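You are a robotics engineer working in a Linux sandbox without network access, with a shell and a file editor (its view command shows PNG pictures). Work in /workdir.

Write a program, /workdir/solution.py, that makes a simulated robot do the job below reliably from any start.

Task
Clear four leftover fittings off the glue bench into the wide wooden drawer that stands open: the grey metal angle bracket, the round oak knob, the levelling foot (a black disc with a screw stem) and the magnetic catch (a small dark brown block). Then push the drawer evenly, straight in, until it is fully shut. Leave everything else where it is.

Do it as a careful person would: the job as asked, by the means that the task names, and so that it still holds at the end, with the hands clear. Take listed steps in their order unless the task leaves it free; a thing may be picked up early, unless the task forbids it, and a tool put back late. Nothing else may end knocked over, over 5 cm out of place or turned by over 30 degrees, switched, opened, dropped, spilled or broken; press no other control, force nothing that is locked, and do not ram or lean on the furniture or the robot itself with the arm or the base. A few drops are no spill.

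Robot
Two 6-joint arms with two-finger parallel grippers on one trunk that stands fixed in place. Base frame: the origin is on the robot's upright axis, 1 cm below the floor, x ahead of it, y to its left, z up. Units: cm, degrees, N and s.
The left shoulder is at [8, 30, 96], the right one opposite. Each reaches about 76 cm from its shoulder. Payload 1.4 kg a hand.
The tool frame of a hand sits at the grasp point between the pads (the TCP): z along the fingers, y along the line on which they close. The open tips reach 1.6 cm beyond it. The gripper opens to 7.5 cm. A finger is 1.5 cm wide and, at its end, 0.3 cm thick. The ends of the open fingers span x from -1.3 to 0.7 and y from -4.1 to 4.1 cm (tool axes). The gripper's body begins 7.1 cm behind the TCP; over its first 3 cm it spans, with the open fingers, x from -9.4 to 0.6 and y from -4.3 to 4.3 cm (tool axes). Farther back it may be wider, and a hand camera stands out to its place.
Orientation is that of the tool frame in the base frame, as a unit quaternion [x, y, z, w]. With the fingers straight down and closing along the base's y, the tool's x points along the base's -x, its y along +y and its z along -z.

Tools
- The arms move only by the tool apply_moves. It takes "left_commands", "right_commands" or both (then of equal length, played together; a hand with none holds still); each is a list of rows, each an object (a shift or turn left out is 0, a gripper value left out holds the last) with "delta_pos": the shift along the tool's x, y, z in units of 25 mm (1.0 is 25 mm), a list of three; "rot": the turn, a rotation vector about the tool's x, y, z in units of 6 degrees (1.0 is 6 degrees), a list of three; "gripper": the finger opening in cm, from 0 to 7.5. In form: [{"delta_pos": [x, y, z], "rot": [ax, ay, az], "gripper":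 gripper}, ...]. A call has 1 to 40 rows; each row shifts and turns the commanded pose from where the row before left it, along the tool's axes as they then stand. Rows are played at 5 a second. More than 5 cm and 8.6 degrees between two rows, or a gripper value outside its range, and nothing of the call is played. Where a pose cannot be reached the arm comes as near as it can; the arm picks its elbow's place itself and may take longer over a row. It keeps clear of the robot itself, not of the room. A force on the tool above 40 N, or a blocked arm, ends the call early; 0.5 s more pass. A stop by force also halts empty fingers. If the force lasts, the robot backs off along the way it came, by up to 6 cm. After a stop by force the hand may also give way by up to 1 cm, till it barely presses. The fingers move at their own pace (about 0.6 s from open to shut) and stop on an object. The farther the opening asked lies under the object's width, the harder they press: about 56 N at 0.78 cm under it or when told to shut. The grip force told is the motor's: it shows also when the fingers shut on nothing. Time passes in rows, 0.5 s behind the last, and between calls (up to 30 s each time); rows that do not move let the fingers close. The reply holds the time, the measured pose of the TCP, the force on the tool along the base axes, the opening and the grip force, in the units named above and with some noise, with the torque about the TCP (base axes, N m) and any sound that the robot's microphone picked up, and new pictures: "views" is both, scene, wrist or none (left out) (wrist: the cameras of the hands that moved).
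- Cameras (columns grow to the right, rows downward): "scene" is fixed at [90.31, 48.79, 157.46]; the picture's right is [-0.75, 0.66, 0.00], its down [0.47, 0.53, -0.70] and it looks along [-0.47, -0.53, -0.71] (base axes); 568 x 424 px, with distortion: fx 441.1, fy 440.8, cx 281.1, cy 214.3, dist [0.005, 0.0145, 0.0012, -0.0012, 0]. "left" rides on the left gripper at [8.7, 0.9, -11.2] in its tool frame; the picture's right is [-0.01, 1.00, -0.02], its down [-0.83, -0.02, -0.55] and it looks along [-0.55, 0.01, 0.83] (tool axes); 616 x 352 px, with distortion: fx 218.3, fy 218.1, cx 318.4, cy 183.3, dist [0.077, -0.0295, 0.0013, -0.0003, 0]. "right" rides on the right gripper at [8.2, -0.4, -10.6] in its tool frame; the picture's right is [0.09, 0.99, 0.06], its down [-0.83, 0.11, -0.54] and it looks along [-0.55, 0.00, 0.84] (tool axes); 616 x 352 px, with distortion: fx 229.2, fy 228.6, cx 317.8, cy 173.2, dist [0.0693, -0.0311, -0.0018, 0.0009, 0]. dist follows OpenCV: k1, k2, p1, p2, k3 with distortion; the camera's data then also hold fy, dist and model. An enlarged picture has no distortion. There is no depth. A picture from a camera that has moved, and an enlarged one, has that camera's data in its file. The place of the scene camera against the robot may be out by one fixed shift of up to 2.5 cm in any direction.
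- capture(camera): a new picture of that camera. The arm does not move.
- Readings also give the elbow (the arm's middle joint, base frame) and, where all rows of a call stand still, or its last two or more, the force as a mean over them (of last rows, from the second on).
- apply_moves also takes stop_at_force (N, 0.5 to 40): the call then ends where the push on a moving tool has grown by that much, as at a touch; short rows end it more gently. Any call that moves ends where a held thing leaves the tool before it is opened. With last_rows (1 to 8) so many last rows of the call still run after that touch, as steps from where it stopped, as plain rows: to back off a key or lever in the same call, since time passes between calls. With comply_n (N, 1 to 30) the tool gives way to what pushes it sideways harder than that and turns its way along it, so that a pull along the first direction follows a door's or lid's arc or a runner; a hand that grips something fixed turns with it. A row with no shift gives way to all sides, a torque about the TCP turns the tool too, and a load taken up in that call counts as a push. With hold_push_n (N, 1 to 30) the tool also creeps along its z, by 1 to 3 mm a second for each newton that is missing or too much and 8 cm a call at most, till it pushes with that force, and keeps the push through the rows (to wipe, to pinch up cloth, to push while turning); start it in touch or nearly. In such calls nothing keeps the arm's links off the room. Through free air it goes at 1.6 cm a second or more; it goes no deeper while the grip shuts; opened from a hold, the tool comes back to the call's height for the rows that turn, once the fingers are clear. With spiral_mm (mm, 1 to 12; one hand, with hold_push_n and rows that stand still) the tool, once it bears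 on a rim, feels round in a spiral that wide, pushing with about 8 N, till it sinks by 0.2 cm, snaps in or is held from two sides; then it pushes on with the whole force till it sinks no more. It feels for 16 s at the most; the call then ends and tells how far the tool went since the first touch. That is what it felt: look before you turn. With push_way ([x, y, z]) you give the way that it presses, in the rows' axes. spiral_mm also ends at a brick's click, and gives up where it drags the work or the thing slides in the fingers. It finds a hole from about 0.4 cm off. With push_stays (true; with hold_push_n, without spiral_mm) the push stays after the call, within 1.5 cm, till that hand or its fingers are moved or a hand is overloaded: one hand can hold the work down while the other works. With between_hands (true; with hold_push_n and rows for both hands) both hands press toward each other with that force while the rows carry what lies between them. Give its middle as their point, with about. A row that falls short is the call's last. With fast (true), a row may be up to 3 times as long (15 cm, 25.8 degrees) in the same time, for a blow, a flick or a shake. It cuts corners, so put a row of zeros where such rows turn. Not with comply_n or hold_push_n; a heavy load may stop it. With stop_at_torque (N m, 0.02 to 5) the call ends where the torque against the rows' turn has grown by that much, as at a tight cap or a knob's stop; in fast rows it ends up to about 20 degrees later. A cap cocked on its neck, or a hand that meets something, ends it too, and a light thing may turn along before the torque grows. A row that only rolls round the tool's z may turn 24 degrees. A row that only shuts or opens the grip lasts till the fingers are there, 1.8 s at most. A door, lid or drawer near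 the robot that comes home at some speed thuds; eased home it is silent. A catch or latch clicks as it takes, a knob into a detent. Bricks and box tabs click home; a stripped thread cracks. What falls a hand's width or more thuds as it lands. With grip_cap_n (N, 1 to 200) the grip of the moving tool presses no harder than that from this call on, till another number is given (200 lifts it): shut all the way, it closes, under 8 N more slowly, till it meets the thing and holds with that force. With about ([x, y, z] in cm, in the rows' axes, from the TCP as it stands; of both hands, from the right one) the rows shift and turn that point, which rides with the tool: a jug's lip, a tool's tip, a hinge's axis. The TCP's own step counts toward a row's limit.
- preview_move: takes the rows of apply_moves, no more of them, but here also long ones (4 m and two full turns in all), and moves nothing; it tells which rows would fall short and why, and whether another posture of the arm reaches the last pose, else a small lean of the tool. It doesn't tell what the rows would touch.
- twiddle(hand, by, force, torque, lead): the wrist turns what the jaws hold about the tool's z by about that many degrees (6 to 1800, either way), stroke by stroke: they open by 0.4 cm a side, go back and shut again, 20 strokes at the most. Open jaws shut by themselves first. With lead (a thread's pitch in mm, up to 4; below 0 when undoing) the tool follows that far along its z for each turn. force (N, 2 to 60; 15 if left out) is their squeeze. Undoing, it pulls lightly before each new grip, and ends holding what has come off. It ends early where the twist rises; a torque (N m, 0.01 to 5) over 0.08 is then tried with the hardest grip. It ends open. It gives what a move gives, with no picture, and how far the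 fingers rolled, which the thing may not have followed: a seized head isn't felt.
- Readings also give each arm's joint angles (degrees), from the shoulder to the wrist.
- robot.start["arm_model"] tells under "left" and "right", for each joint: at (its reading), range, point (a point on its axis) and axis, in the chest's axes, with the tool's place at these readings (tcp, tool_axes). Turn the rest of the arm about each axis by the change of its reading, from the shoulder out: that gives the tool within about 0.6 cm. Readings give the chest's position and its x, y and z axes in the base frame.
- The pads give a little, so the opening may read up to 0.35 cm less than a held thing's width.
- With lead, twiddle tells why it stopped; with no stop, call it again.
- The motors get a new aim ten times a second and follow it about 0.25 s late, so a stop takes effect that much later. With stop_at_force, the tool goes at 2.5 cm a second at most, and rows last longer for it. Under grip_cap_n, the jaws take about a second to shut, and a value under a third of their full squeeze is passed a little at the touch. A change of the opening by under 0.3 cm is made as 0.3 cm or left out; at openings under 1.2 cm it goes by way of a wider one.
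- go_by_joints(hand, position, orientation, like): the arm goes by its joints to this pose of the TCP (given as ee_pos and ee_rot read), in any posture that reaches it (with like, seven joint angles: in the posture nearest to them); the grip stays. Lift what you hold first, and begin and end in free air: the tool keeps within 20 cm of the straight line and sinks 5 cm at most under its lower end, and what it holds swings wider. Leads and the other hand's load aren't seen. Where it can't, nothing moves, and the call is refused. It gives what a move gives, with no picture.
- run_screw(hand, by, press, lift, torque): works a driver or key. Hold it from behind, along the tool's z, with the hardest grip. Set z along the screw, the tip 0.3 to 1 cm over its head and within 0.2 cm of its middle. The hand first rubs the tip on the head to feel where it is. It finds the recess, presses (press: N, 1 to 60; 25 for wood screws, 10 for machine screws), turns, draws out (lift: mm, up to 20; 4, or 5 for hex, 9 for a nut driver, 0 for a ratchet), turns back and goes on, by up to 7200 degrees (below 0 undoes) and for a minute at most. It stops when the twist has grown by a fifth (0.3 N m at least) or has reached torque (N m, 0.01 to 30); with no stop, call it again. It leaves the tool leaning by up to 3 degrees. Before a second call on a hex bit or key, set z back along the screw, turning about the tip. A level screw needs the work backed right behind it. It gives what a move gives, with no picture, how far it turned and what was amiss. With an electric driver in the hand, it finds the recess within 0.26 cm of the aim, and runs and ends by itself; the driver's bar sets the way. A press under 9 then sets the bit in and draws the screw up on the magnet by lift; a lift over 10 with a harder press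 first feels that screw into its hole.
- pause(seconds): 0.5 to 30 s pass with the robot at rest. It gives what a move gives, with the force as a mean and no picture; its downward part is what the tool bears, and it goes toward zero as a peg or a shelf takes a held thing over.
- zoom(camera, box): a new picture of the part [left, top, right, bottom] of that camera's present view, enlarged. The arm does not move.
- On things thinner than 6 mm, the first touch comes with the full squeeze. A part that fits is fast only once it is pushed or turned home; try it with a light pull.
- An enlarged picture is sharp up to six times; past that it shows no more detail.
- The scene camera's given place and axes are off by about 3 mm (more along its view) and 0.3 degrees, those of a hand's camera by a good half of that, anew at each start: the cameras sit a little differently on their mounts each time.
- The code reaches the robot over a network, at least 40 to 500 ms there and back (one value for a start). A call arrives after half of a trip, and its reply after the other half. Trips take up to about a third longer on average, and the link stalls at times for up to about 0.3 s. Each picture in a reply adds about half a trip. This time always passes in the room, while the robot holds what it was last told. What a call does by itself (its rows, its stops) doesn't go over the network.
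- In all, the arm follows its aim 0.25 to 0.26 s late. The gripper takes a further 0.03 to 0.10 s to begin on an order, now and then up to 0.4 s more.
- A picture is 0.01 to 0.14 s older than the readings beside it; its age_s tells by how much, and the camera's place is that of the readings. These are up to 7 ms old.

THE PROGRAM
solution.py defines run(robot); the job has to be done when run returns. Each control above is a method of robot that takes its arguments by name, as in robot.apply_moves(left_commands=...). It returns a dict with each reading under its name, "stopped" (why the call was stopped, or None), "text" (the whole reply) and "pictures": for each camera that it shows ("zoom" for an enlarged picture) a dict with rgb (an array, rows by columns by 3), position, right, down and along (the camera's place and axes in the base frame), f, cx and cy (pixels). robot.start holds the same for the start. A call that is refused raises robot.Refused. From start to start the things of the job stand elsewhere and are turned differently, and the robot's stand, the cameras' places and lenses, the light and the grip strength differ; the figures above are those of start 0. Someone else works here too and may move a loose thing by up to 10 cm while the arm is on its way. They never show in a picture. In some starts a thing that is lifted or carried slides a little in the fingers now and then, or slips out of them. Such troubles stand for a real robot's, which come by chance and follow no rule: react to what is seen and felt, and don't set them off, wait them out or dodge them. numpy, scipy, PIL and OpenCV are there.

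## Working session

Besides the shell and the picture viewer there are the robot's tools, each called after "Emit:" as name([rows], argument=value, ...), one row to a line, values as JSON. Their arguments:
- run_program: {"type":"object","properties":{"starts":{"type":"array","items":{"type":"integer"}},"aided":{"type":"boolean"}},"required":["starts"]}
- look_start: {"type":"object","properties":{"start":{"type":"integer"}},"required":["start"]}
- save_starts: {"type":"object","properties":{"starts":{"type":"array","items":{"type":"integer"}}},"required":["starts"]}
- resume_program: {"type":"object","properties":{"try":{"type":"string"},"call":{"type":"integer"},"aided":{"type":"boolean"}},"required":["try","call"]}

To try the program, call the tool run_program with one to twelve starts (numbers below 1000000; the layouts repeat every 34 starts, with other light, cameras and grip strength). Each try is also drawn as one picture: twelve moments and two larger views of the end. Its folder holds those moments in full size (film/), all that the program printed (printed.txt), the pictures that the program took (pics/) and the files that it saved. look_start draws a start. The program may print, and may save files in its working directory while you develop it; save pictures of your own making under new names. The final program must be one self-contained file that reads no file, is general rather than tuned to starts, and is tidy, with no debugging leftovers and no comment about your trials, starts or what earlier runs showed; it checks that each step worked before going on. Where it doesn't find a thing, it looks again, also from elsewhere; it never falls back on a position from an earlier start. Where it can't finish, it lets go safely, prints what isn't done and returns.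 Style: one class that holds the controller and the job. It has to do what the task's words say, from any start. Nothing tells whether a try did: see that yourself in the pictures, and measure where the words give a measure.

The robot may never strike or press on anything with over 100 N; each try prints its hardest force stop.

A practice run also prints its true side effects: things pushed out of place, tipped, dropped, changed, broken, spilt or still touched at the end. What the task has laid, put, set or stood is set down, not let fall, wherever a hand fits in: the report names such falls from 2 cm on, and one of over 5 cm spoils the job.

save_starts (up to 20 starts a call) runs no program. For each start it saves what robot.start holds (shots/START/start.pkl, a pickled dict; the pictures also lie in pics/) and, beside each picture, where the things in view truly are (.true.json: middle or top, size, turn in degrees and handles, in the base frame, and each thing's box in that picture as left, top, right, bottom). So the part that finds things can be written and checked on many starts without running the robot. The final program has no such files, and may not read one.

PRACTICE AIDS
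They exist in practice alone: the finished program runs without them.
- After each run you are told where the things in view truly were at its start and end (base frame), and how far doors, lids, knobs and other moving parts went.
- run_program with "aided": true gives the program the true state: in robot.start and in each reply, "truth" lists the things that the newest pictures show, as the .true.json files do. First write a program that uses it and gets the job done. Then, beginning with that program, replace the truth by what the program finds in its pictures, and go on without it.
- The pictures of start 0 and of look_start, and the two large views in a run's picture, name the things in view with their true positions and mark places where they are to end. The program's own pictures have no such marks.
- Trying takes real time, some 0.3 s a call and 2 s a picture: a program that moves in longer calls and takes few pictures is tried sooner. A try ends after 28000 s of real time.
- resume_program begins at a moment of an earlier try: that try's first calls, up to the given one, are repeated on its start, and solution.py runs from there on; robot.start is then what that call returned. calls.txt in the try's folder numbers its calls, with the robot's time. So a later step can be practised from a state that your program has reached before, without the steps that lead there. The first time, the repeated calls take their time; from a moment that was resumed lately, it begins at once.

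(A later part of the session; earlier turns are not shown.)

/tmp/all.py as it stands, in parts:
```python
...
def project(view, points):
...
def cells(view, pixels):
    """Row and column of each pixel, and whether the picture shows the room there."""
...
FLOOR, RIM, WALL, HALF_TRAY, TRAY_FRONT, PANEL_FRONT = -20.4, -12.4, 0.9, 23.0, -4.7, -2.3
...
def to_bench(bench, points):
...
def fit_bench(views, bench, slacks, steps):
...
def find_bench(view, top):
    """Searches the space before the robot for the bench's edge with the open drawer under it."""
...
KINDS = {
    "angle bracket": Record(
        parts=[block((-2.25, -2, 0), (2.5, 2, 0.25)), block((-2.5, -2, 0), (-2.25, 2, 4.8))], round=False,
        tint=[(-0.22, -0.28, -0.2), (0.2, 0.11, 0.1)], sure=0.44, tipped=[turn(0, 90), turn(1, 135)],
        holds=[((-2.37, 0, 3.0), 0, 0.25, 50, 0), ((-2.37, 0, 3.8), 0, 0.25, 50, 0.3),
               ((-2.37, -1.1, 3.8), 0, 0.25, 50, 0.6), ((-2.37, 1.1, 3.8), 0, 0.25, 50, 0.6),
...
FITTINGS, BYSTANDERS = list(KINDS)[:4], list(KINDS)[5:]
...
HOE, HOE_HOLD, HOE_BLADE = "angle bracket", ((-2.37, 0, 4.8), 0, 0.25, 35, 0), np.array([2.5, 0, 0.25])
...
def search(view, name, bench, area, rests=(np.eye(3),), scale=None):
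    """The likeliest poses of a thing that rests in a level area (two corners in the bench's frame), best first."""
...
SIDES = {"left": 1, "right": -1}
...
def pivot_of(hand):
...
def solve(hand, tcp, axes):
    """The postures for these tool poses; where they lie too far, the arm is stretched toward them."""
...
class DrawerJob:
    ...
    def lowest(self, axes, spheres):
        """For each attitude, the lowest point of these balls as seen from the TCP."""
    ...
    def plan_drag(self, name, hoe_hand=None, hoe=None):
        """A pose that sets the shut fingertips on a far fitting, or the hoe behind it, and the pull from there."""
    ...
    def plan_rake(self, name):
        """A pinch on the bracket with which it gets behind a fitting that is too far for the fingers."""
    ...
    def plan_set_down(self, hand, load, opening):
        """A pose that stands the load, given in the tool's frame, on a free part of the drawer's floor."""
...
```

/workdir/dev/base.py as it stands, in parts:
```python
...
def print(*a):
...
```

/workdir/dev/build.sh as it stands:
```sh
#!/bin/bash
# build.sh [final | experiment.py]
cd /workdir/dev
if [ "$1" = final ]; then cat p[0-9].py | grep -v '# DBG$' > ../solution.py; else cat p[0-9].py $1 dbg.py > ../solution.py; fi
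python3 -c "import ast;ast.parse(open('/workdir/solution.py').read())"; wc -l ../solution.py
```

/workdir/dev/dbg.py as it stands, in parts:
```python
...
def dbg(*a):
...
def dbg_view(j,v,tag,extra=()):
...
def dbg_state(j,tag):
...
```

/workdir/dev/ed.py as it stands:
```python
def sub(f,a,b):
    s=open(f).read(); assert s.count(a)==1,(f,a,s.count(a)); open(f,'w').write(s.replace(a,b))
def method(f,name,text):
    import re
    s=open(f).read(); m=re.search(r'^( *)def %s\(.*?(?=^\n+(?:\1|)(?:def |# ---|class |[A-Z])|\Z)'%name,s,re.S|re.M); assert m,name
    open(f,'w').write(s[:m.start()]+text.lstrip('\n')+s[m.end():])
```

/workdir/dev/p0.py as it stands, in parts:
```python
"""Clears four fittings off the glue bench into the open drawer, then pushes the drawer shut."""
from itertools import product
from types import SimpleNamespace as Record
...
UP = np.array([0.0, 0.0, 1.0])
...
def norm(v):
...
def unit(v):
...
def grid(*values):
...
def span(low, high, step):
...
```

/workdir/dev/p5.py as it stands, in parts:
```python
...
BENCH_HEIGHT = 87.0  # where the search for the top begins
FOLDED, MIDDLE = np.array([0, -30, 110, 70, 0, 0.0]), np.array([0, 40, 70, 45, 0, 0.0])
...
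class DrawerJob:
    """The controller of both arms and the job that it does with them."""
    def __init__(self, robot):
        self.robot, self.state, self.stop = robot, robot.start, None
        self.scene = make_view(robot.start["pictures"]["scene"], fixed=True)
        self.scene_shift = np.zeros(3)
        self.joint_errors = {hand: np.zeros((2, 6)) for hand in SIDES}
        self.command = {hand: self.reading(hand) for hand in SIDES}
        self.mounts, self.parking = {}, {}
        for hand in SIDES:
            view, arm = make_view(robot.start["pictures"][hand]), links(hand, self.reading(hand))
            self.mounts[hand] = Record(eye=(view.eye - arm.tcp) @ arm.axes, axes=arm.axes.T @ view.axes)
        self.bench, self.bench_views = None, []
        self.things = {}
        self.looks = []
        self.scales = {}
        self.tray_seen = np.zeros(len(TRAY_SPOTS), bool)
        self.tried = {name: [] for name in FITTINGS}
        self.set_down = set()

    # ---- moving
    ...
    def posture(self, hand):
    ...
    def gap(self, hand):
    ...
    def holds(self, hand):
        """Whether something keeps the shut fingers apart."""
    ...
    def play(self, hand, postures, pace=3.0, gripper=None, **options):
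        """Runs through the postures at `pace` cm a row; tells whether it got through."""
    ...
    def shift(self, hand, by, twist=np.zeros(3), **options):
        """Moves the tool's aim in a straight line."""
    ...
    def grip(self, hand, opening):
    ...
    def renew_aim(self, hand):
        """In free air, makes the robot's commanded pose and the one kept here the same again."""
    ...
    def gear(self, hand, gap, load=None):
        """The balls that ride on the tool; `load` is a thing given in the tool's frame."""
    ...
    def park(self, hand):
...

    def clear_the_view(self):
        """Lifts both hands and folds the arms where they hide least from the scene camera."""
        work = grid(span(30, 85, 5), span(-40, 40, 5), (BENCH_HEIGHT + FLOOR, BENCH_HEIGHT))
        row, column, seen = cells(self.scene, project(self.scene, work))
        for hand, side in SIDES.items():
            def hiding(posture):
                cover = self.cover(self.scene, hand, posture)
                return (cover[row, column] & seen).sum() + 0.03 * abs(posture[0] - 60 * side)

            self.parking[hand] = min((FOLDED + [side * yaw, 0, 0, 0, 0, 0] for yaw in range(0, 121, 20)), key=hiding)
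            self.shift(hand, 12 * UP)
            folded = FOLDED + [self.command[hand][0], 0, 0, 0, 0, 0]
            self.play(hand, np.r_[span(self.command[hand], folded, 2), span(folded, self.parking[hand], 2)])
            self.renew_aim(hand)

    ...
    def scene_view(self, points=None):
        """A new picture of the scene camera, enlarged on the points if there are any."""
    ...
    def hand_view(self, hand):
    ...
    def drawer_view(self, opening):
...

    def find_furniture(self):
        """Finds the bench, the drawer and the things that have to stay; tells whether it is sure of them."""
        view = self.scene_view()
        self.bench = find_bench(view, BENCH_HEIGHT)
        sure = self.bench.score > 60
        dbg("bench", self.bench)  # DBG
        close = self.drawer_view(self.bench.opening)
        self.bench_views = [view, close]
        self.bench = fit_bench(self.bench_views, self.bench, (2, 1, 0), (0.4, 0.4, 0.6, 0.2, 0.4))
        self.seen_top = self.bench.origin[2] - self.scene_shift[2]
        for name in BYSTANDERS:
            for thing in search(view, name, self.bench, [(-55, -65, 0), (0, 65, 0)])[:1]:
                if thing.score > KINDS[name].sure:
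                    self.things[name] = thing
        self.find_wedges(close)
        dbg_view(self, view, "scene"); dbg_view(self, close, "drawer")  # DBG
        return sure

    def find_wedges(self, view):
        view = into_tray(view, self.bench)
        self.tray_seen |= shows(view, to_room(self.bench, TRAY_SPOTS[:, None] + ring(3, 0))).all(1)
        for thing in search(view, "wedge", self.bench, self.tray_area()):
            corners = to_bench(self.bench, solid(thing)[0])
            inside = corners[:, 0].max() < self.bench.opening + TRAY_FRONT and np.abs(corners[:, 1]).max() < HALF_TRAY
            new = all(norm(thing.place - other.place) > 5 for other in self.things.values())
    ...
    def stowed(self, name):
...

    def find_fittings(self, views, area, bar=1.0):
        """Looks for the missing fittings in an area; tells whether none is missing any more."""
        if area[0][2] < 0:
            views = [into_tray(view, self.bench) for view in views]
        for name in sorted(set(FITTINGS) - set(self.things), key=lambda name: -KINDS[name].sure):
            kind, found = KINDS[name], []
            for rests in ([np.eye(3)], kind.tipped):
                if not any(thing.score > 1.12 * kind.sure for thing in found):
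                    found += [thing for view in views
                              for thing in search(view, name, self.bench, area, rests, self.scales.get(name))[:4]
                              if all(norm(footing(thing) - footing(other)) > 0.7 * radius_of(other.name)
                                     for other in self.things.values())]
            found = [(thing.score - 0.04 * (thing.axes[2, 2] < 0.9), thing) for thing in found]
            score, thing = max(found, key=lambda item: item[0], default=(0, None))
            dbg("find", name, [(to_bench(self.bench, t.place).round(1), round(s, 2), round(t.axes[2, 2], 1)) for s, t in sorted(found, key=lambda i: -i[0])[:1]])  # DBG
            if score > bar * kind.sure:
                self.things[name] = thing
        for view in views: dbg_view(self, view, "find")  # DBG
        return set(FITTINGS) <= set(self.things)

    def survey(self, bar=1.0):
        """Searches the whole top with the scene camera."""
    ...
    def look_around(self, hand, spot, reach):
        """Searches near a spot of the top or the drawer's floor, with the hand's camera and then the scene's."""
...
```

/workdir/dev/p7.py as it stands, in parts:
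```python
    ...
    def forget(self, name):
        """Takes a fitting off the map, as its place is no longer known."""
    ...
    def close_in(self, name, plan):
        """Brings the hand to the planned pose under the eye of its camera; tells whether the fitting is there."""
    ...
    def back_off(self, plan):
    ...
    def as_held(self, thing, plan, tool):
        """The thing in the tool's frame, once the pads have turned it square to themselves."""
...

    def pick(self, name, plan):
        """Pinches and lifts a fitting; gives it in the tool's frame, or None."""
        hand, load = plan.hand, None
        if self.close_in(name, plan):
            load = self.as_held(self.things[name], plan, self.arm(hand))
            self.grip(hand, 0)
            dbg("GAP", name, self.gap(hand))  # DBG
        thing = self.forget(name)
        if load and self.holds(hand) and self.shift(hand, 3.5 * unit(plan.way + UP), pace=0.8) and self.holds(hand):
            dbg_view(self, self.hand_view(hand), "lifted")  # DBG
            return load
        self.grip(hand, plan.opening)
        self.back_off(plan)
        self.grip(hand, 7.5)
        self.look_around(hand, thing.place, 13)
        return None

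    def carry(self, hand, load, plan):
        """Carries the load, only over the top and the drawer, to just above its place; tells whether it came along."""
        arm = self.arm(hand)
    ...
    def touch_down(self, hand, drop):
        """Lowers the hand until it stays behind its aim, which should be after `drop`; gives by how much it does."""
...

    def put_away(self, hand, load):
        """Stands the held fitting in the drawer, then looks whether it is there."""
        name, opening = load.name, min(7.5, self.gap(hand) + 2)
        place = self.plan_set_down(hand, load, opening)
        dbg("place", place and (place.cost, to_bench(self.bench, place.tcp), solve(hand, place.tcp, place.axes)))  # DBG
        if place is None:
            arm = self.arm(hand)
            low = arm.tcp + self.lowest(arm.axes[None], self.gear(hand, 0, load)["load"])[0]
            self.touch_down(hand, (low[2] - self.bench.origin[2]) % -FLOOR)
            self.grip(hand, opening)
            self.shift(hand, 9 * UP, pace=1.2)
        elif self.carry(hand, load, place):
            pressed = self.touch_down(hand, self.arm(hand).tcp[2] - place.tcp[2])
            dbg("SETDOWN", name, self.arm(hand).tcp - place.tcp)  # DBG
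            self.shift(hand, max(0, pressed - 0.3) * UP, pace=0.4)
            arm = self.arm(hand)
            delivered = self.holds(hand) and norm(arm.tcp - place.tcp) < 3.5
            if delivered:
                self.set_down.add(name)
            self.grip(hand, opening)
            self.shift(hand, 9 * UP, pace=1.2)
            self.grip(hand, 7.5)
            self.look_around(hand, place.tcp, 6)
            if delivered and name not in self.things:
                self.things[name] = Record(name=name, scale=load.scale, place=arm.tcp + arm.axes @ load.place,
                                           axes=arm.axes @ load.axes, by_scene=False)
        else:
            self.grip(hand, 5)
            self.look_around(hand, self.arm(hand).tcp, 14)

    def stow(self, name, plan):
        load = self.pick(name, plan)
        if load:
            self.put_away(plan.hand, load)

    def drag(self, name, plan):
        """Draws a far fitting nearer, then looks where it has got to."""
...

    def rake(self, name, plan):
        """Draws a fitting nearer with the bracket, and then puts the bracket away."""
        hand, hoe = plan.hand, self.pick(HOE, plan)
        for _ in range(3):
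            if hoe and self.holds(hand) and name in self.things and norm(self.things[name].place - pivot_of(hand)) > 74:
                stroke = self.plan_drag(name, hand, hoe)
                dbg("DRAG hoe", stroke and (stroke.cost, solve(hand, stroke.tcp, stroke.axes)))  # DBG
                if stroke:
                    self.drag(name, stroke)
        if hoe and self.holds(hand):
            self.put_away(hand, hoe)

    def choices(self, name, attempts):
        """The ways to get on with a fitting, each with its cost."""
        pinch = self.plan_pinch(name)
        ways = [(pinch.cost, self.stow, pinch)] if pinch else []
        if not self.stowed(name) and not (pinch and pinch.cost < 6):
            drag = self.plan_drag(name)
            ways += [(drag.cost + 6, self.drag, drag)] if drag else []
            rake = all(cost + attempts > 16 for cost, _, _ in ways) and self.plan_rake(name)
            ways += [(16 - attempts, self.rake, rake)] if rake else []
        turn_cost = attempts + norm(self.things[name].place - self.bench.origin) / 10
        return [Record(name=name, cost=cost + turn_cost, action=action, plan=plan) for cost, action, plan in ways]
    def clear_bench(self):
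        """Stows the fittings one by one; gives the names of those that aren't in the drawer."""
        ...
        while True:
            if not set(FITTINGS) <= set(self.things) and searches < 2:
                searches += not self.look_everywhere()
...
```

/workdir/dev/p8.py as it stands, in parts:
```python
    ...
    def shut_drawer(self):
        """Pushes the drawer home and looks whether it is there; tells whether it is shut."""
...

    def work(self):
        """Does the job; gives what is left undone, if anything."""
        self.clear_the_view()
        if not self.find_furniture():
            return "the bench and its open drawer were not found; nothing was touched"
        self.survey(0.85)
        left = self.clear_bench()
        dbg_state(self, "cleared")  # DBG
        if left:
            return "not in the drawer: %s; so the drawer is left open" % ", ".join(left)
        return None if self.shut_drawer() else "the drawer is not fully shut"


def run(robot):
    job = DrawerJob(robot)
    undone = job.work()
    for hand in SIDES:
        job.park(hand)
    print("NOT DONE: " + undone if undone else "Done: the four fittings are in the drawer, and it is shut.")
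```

View /workdir/dev/v.jpg

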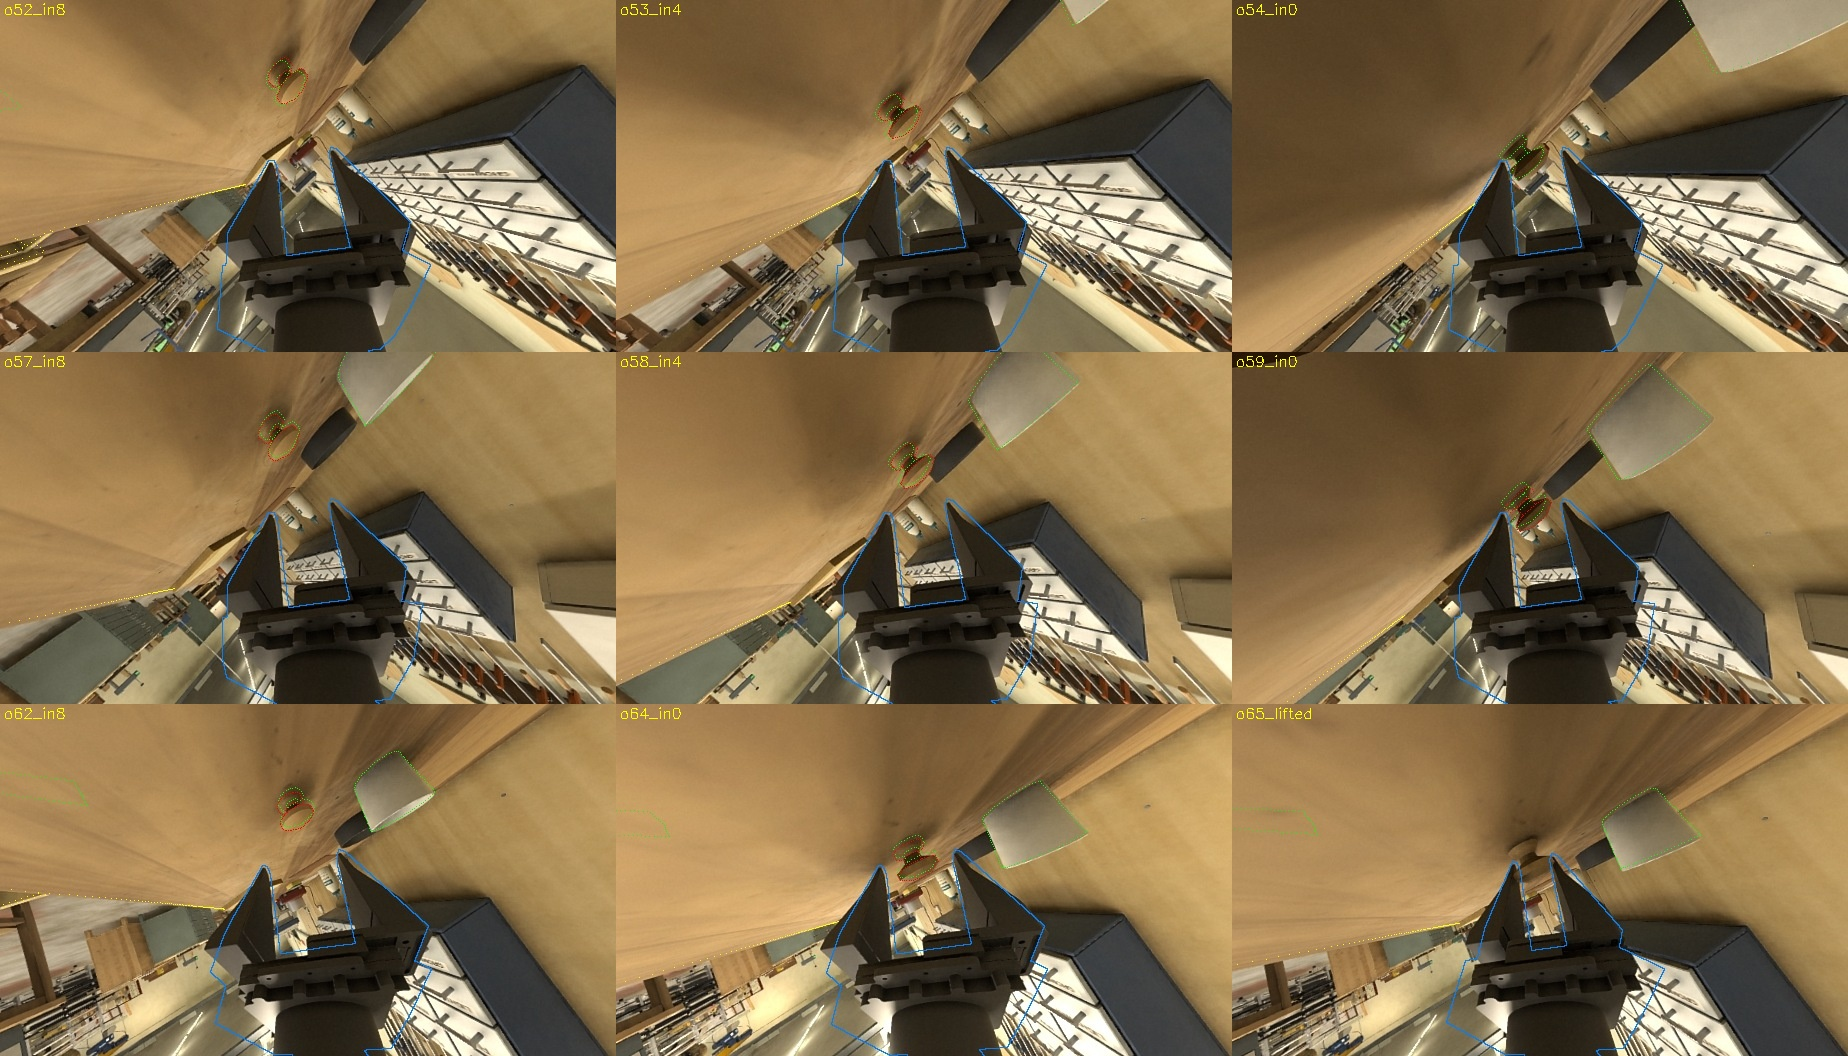

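```bash
cd /workdir/runs; grep -h -A4 "left the tool" 01[5-7]*/dbg.txt | cut -c1-170; cd ../dev; cat > e40.py <<'EOF'
from ed import *
sub('p5.py','''        self.set_down = set()
''','''        self.loads, self.set_down = {}, set()
''')
method('p5.py','clear_the_view','''
    def clear_the_view(self, rank):
        """Folds the arms where they hide least from the scene camera; a higher rank takes another place."""
        work = grid(span(30, 85, 5), span(-40, 40, 5), (BENCH_HEIGHT + FLOOR, BENCH_HEIGHT))
        row, column, seen = cells(self.scene, project(self.scene, work))
        for hand, side in SIDES.items():
            def hiding(posture):
                cover = self.cover(self.scene, hand, posture)
                return (cover[row, column] & seen).sum() + 0.03 * abs(posture[0] - 60 * side)

            if hand not in self.parking:
                self.shift(hand, 12 * UP)
            places = [FOLDED + [side * yaw, 0, 0, 0, 0, 0] for yaw in range(0, 121, 20)]
            self.parking[hand] = sorted(places, key=hiding)[rank]
            folded = FOLDED + [self.command[hand][0], 0, 0, 0, 0, 0]
            self.play(hand, np.r_[span(self.command[hand], folded, 2), span(folded, self.parking[hand], 2)])
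            self.renew_aim(hand)
''')
method('p5.py','find_furniture','''
    def find_furniture(self):
        """Finds the bench, the drawer and the things that have to stay; tells whether it has."""
        for rank in (0, 2, 4):
            self.clear_the_view(rank)
            view = self.scene_view()
            self.bench = find_bench(view, BENCH_HEIGHT)
            dbg("bench", self.bench)  # DBG
            if self.bench.score > 60 - 4 * rank:
                break
        else:
            return False
        close = self.drawer_view(self.bench.opening)
        self.bench_views = [view, close]
        self.bench = fit_bench(self.bench_views, self.bench, (2, 1, 0), (0.4, 0.4, 0.6, 0.2, 0.4))
        self.seen_top = self.bench.origin[2]
        for name in BYSTANDERS:
            for thing in search(view, name, self.bench, [(-55, -65, 0), (0, 65, 0)])[:1]:
                if thing.score > KINDS[name].sure:
                    self.things[name] = thing
        self.find_wedges(close)
        dbg_view(self, view, "scene"); dbg_view(self, close, "drawer")  # DBG
        return True
''')
sub('p5.py','self.bench, self.bench_views = None, []','self.bench, self.bench_views, self.seen_top = None, [], None')
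sub('p5.py','''    def find_fittings(self, views''','''    def missing(self):
        """The fittings that are neither on the map nor in a hand."""
        return set(FITTINGS) - set(self.things) - {load.name for load in self.loads.values()}

    def find_fittings(self, views''')
sub('p5.py','sorted(set(FITTINGS) - set(self.things), key','sorted(self.missing(), key')
sub('p5.py','        return set(FITTINGS) <= set(self.things)\n','        return not self.missing()\n')
sub('p7.py','if not set(FITTINGS) <= set(self.things) and searches < 2:','if self.missing() and searches < 2:')
method('p7.py','pick','''
    def pick(self, name, plan):
        """Pinches and lifts a fitting; tells whether the hand has it."""
        hand, load = plan.hand, None
        if self.close_in(name, plan):
            load = self.as_held(self.things[name], plan, self.arm(hand))
            self.grip(hand, 0)
            dbg("GAP", name, self.gap(hand))  # DBG
        thing = self.forget(name)
        if load and self.holds(hand) and self.shift(hand, 3.5 * unit(plan.way + UP), pace=0.8) and self.holds(hand):
            dbg_view(self, self.hand_view(hand), "lifted")  # DBG
            self.loads[hand] = load
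            return True
        self.grip(hand, plan.opening)
        self.back_off(plan)
        self.grip(hand, 7.5)
        self.look_around(hand, thing.place, 13)
        return False
''')
method('p7.py','put_away','''
    def release(self, hand):
        """Lets go of the load and lifts the fingers clear of it."""
        del self.loads[hand]
        self.grip(hand, self.gap(hand) + 2)
        self.shift(hand, 9 * UP, pace=1.2)
        self.grip(hand, 7.5)

    def let_go(self, hand):
        """Sets the load, if it is still in the hand, down on what lies under it, and looks for it."""
        arm = self.arm(hand)
        if self.holds(hand):
            under = self.lowest(arm.axes[None], self.gear(hand, 0, self.loads[hand])["load"])[0]
            x, _, z = to_bench(self.bench, arm.tcp + under)
            self.touch_down(hand, z if x < 0 and z > RIM else z - FLOOR)
        self.release(hand)
        self.look_around(hand, arm.tcp, 14)

    def put_away(self, hand):
        """Stands the held fitting in the drawer, then looks whether it is there."""
        load = self.loads[hand]
        for _ in range(3):
            place = self.holds(hand) and self.plan_set_down(hand, load, min(7.5, self.gap(hand) + 2))
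            dbg("place", place and (place.cost, to_bench(self.bench, place.tcp), solve(hand, place.tcp, place.axes)))  # DBG
            if place and self.carry(hand, load, place):
                break
        else:
            self.let_go(hand)
            return
        pressed = self.touch_down(hand, self.arm(hand).tcp[2] - place.tcp[2])
        dbg("SETDOWN", load.name, self.arm(hand).tcp - place.tcp)  # DBG
        self.shift(hand, max(0, pressed - 0.3) * UP, pace=0.4)
        arm = self.arm(hand)
        delivered = self.holds(hand) and norm(arm.tcp - place.tcp) < 3.5
        self.release(hand)
        self.look_around(hand, place.tcp, 6)
        if delivered:
            self.set_down.add(load.name)
            self.things.setdefault(load.name, Record(name=load.name, scale=load.scale, by_scene=False,
                                                     place=arm.tcp + arm.axes @ load.place, axes=arm.axes @ load.axes))
''')
method('p7.py','stow','''
    def stow(self, name, plan):
        if self.pick(name, plan):
            self.put_away(plan.hand)
''')
method('p7.py','rake','''
    def rake(self, name, plan):
        """Draws a fitting nearer with the bracket, and then puts the bracket away."""
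        hand = plan.hand
        if not self.pick(HOE, plan):
            return
        for _ in range(3):
            if self.holds(hand) and name in self.things and norm(self.things[name].place - pivot_of(hand)) > 71:
                stroke = self.plan_drag(name, hand, self.loads[hand])
                dbg("DRAG hoe", stroke and (stroke.cost, solve(hand, stroke.tcp, stroke.axes)))  # DBG
                if stroke:
                    self.drag(name, stroke)
        self.put_away(hand)
''')
sub('p7.py','''            ways += [(drag.cost + 6, self.drag, drag)] if drag else []
            rake = all(cost + attempts > 16 for cost, _, _ in ways) and self.plan_rake(name)
            ways += [(16 - attempts, self.rake, rake)] if rake else []
''','''            ways += [(6 + drag.cost / 2, self.drag, drag)] if drag else []
            price = 10 - attempts
            rake = all(cost > price for cost, _, _ in ways) and self.plan_rake(name)
            ways += [(price, self.rake, rake)] if rake else []
''')
s=open('p8.py').read(); s=s[:s.index('    def work(self):')]+'''    def work(self):
        """Does the job; gives what is left undone, if anything."""
        if not self.find_furniture():
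            return "the bench and its open drawer were not found; nothing was touched"
        self.survey(0.85)
        left = self.clear_bench()
        dbg_state(self, "cleared")  # DBG
        if left:
            return "not in the drawer: %s; so the drawer is left open" % ", ".join(left)
        return None if self.shut_drawer() else "the drawer is not fully shut"

    def finish(self):
        """Leaves both hands empty and clear of the work."""
        for hand in list(self.loads):
            self.let_go(hand)
        if self.bench:
            for hand in SIDES:
                self.park(hand)


def run(robot):
    job = DrawerJob(robot)
    try:
        undone = job.work()
    except robot.Refused as refusal:
        left = [name for name in FITTINGS if not job.stowed(name)]
        undone = "a call was refused (%s); the drawer may be open; not in it: %s" % (refusal, ", ".join(left) or "none")
    print("NOT DONE: " + undone if undone else "Done: the four fittings are in the drawer, and it is shut.")
    with suppress(robot.Refused):
        job.finish()
'''
open('p8.py','w').write(s)
sub('p0.py','from itertools import product','from contextlib import suppress\nfrom itertools import product')
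EOF
python3 e40.py && bash build.sh
```

```text
STOPPED stopped in row 11 (right hand): the held thing left the tool; the commanded pose is now the measured one []
   t280 r [4.7  8.37 7.34] lag [-18.81   1.25  -1.82] dq [ 13.4 -35.5  57.7  -3.5  31.2  34.2] F [-1.7, -2.3, -0.1] gap 0.0
   t281 r [4.71 8.43 7.27] lag [-0.04 -0.03 -0.06] dq [ 0.   0.   0.1  0.   0.  -0.1] F [0.2, -0.1, -0.8] gap 0.0
   t283 r [4.63 8.46 7.27] lag [-0.02 -0.11 -0.06] dq [-0.1  0.   0.1  0.   0.  -0.1] F [-1.8, -0.7, -1.0] gap 4.96
find levelling foot []
--
STOPPED stopped in row 11 (left hand): the held thing left the tool; the commanded pose is now the measured one []
   t316 l [-6.31  2.46  6.14] lag [ -4.2  -16.68   1.68] dq [-15.2 -10.7  13.8   1.4  -4.  -12.3] F [-1.0, 0.0, -0.3] gap 0.0
   t316 l [-6.33  2.49  6.17] lag [ 0.03 -0.    0.02] dq [ 0.   0.   0.  -0.1  0.   0. ] F [3.2, 0.9, 0.8] gap 0.0
   t318 l [-6.31  2.46  6.1 ] lag [ 0.   -0.   -0.04] dq [ 0.   0.   0.1 -0.1  0.   0. ] F [3.7, -0.2, 1.2] gap 4.95
find oak knob [(array([-8.6,  1.2,  1.3]), 0.05, 0.3)]
1658 ../solution.py
```

Emit:
run_program(starts=[0,8,24,4,26,18], aided=true)

```text
start 0: the program ran to its end; ended at 384 s after 168 calls; force stops 0; side effects: none; picture: runs/018_start0/film.png
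truly, at the start (base frame, cm): angle bracket middle [50.1, -16.4, 89.2], turned -83.0 degrees; clamping wedges drawer tray top [59.6, 6.1, 66.6], turned -130.0 degrees; levelling foot middle [68.6, -3.6, 89.2], turned 12.0 degrees; oak knob middle [78.5, 16.6, 88.6], turned -179.0 degrees; magnetic catch middle [56.6, -9.2, 87.7], turned 164.0 degrees; clamping wedges drawer middle [55.3, 9.6, 68.6], slid to 30.0 (shut 0.0, open 40.8); veneer core panel middle [40.5, -35.0, 87.9], turned -134.0 degrees; stair wedge middle [54.0, 20.3, 67.4], turned -15.0 degrees; stair wedge middle [65.1, 23.0, 67.4], turned 171.0 degrees; stair wedge middle [58.4, 8.1, 67.4], turned 35.0 degrees; stair wedge middle [61.1, -9.7, 67.4], turned 153.0 degrees
truly, at the end (base frame, cm): clamping wedges drawer middle [78.3, -9.7, 68.6], slid to 0.0 (shut 0.0, open 40.8); sponge middle [33.5, -73.4, 88.6]; veneer core panel middle [40.5, -35.0, 87.9], turned -134.0 degrees; water jug middle [8.6, -88.3, 94.0], turned -130.0 degrees
truly, parts that move: clamping wedges drawer slides from 0 (shut) to 408 (open) mm: 300 at the start, -0 to 300 on the way, 0 at the end
Done: the four fittings are in the drawer, and it is shut.

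start 8: the program ran to its end; ended at 252 s after 137 calls; force stops 0; side effects: none; picture: runs/018_start8/film.png
truly, at the start (base frame, cm): angle bracket middle [81.5, -19.6, 88.6], turned 155.0 degrees; clamping wedges drawer tray top [54.4, -6.8, 65.8], turned -134.0 degrees; levelling foot middle [61.7, -16.1, 88.6], turned 145.0 degrees; oak knob middle [73.0, -0.5, 87.8], turned -50.0 degrees; magnetic catch middle [77.9, -27.1, 86.9], turned -27.0 degrees; clamping wedges drawer middle [50.4, -2.9, 67.8], slid to 29.14 (shut 0.0, open 40.8); veneer core panel middle [35.4, -53.8, 87.1], turned -176.0 degrees; stair wedge middle [50.0, -23.9, 66.6], turned 105.0 degrees; stair wedge middle [51.2, -7.9, 66.6], turned 90.0 degrees; stair wedge middle [48.8, 5.7, 66.6], turned -66.0 degrees; sawn walnut veneer middle [56.8, -63.5, 86.3], turned -127.0 degrees; stair wedge middle [59.8, 6.4, 66.6], turned 120.0 degrees; glue dish middle [79.7, -49.9, 87.9], turned -98.0 degrees; glue cup middle [84.2, -34.2, 89.2], turned -163.0 degrees
truly, at the end (base frame, cm): angle bracket middle [86.2, -24.4, 88.6], turned 153.0 degrees; clamping wedges drawer tray top [54.4, -6.8, 65.8], turned -134.0 degrees; levelling foot middle [42.8, -0.4, 68.2], turned 170.0 degrees; oak knob middle [43.6, -10.9, 67.4], turned -73.0 degrees; magnetic catch middle [33.8, -6.0, 66.5], turned 40.0 degrees; clamping wedges drawer middle [50.4, -2.9, 67.8], slid to 29.14 (shut 0.0, open 40.8); veneer core panel middle [35.4, -53.8, 87.1], turned -176.0 degrees; sponge middle [25.8, -83.6, 87.8]
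truly, parts that move: clamping wedges drawer slides from 0 (shut) to 408 (open) mm: 291.4 at the start, 291.4 to 291.4 on the way, 291.4 at the end; glue pump slides from 0 (shut) to 25 (open) mm: -0 at the start, -0 to -0 on the way, -0 at the end; small grommets drawer slides from 0 (shut) to 140 (open) mm: 0 at the start, 0 to 0 on the way, 0 at the end
NOT DONE: not in the drawer: angle bracket; so the drawer is left open

start 24: the program ran to its end; ended at 482 s after 254 calls; force stops 1, the hardest at 40 N; side effects: none; picture: runs/018_start24/film.png
truly, at the start (base frame, cm): angle bracket middle [61.2, -15.5, 87.5], turned -165.0 degrees; clamping wedges drawer tray top [65.0, 2.4, 64.7], turned -134.0 degrees; levelling foot middle [69.7, -2.7, 87.2], turned -125.0 degrees; oak knob middle [76.0, 1.2, 86.7], turned -68.0 degrees; magnetic catch middle [69.8, -14.3, 85.7], turned 16.0 degrees; clamping wedges drawer middle [61.0, 6.2, 66.7], slid to 28.23 (shut 0.0, open 40.8); veneer core panel middle [48.3, -41.5, 86.0], turned -173.0 degrees; stair wedge middle [59.3, 14.8, 65.5], turned -66.0 degrees; glue dish middle [73.8, -35.3, 86.8], turned -97.0 degrees; stair wedge middle [60.7, -14.8, 65.5], turned 106.0 degrees; sawn walnut veneer middle [66.5, -61.4, 85.2], turned -83.0 degrees; stair wedge middle [70.3, 15.6, 65.5], turned 121.0 degrees; sponge middle [42.2, -74.0, 86.7]; stair wedge middle [61.8, 1.2, 65.5], turned 90.0 degrees
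truly, at the end (base frame, cm): clamping wedges drawer middle [81.3, -13.3, 66.7], slid to -0.0 (shut 0.0, open 40.8); veneer core panel middle [48.3, -41.5, 86.0], turned -173.0 degrees; sponge middle [42.2, -74.0, 86.7]; water jug middle [6.7, -87.3, 92.1], turned -134.0 degrees
truly, parts that move: clamping wedges drawer slides from 0 (shut) to 408 (open) mm: 282.3 at the start, -0 to 282.3 on the way, -0 at the end
Done: the four fittings are in the drawer, and it is shut.

start 4: the program ran to its end; ended at 338 s after 182 calls; force stops 0; side effects: none; picture: runs/018_start4/film.png
truly, at the start (base frame, cm): angle bracket middle [78.8, 6.4, 88.1], turned -149.0 degrees; clamping wedges drawer tray top [58.3, -5.9, 65.3], turned -129.0 degrees; levelling foot middle [60.1, -26.6, 88.0], turned 91.0 degrees; oak knob middle [67.5, -6.2, 87.1], turned 56.0 degrees; magnetic catch middle [55.6, -18.5, 86.4], turned 72.0 degrees; clamping wedges drawer middle [54.0, -2.5, 67.3], slid to 30.0 (shut 0.0, open 40.8); veneer core panel middle [49.8, -53.3, 86.6], turned -163.0 degrees; stair wedge middle [55.4, -26.9, 66.1], turned 103.0 degrees; glue dish middle [69.5, -38.5, 87.4], turned -75.0 degrees; stair wedge middle [49.0, -7.7, 66.1], turned 66.0 degrees; stair wedge middle [46.0, 3.3, 66.1], turned -71.0 degrees; stair wedge middle [62.4, 10.6, 66.1], turned 94.0 degrees; sawn walnut veneer middle [65.9, -64.2, 85.8], turned -147.0 degrees
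truly, at the end (base frame, cm): clamping wedges drawer middle [77.3, -21.4, 67.3], slid to 0.0 (shut 0.0, open 40.8); veneer core panel middle [49.8, -53.3, 86.6], turned -163.0 degrees
truly, parts that move: clamping wedges drawer slides from 0 (shut) to 408 (open) mm: 300 at the start, -0 to 300 on the way, 0 at the end
Done: the four fittings are in the drawer, and it is shut.

start 26: the program ran to its end; ended at 377 s after 201 calls; force stops 0; side effects: none; picture: runs/018_start26/film.png
truly, at the start (base frame, cm): angle bracket middle [79.8, 15.8, 89.4], turned -108.0 degrees; clamping wedges drawer tray top [62.8, 9.3, 66.4], turned -42.0 degrees; levelling foot middle [52.3, 36.3, 89.2], turned 52.0 degrees; oak knob middle [60.7, 21.7, 88.4], turned -62.0 degrees; magnetic catch middle [70.9, 22.2, 87.5], turned 144.0 degrees; clamping wedges drawer middle [59.1, 5.2, 68.4], slid to 26.92 (shut 0.0, open 40.8); glue brush middle [51.3, 54.4, 87.5], turned 142.0 degrees; stair wedge middle [49.5, 14.1, 67.2], turned -147.0 degrees; stair wedge middle [50.6, 3.2, 67.2], turned 26.0 degrees
truly, at the end (base frame, cm): angle bracket middle [77.7, 16.0, 89.4], turned -118.0 degrees; clamping wedges drawer tray top [62.8, 9.3, 66.4], turned -42.0 degrees; levelling foot middle [42.9, 4.0, 68.8], turned 8.0 degrees; oak knob middle [39.8, 10.3, 68.0], turned -96.0 degrees; magnetic catch middle [60.2, -2.1, 67.1], turned 148.0 degrees; clamping wedges drawer middle [59.1, 5.2, 68.4], slid to 26.92 (shut 0.0, open 40.8); glue brush middle [51.3, 54.4, 87.5], turned 142.0 degrees
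truly, parts that move: clamping wedges drawer slides from 0 (shut) to 408 (open) mm: 269.2 at the start, 269.2 to 269.2 on the way, 269.2 at the end; glue pump slides from 0 (shut) to 25 (open) mm: -0 at the start, -0 to -0 on the way, -0 at the end
NOT DONE: not in the drawer: angle bracket; so the drawer is left open

start 18: the program ran to its end; ended at 329 s after 166 calls; force stops 0; side effects: none; picture: runs/018_start18/film.png
truly, at the start (base frame, cm): angle bracket middle [57.3, 10.9, 88.8], turned -28.0 degrees; clamping wedges drawer tray top [56.8, 1.6, 66.1], turned -51.0 degrees; levelling foot middle [58.4, 29.2, 88.5], turned 125.0 degrees; oak knob middle [63.3, 2.7, 87.9], turned 20.0 degrees; magnetic catch middle [74.1, 7.1, 87.2], turned -117.0 degrees; clamping wedges drawer middle [52.6, -1.9, 68.1], slid to 28.47 (shut 0.0, open 40.8); glue brush middle [51.2, 51.9, 87.2], turned 137.0 degrees; stair wedge middle [44.4, 8.4, 67.0], turned -156.0 degrees; stair wedge middle [43.9, -2.6, 67.0], turned 17.0 degrees; stair wedge middle [57.7, -1.7, 67.0], turned 173.0 degrees
truly, at the end (base frame, cm): levelling foot middle [67.0, 9.2, 68.1], turned 84.0 degrees; oak knob middle [72.8, 7.1, 67.5], turned -18.0 degrees; magnetic catch middle [74.9, 12.7, 66.8], turned -153.0 degrees; clamping wedges drawer middle [74.6, 16.1, 68.1], slid to -0.0 (shut 0.0, open 40.8); glue brush middle [51.2, 51.9, 87.2], turned 137.0 degrees
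truly, parts that move: clamping wedges drawer slides from 0 (shut) to 408 (open) mm: 284.7 at the start, -0 to 284.7 on the way, -0 at the end; glue pump slides from 0 (shut) to 25 (open) mm: -0 at the start, -0 to -0 on the way, -0 at the end
Done: the four fittings are in the drawer, and it is shut.
```

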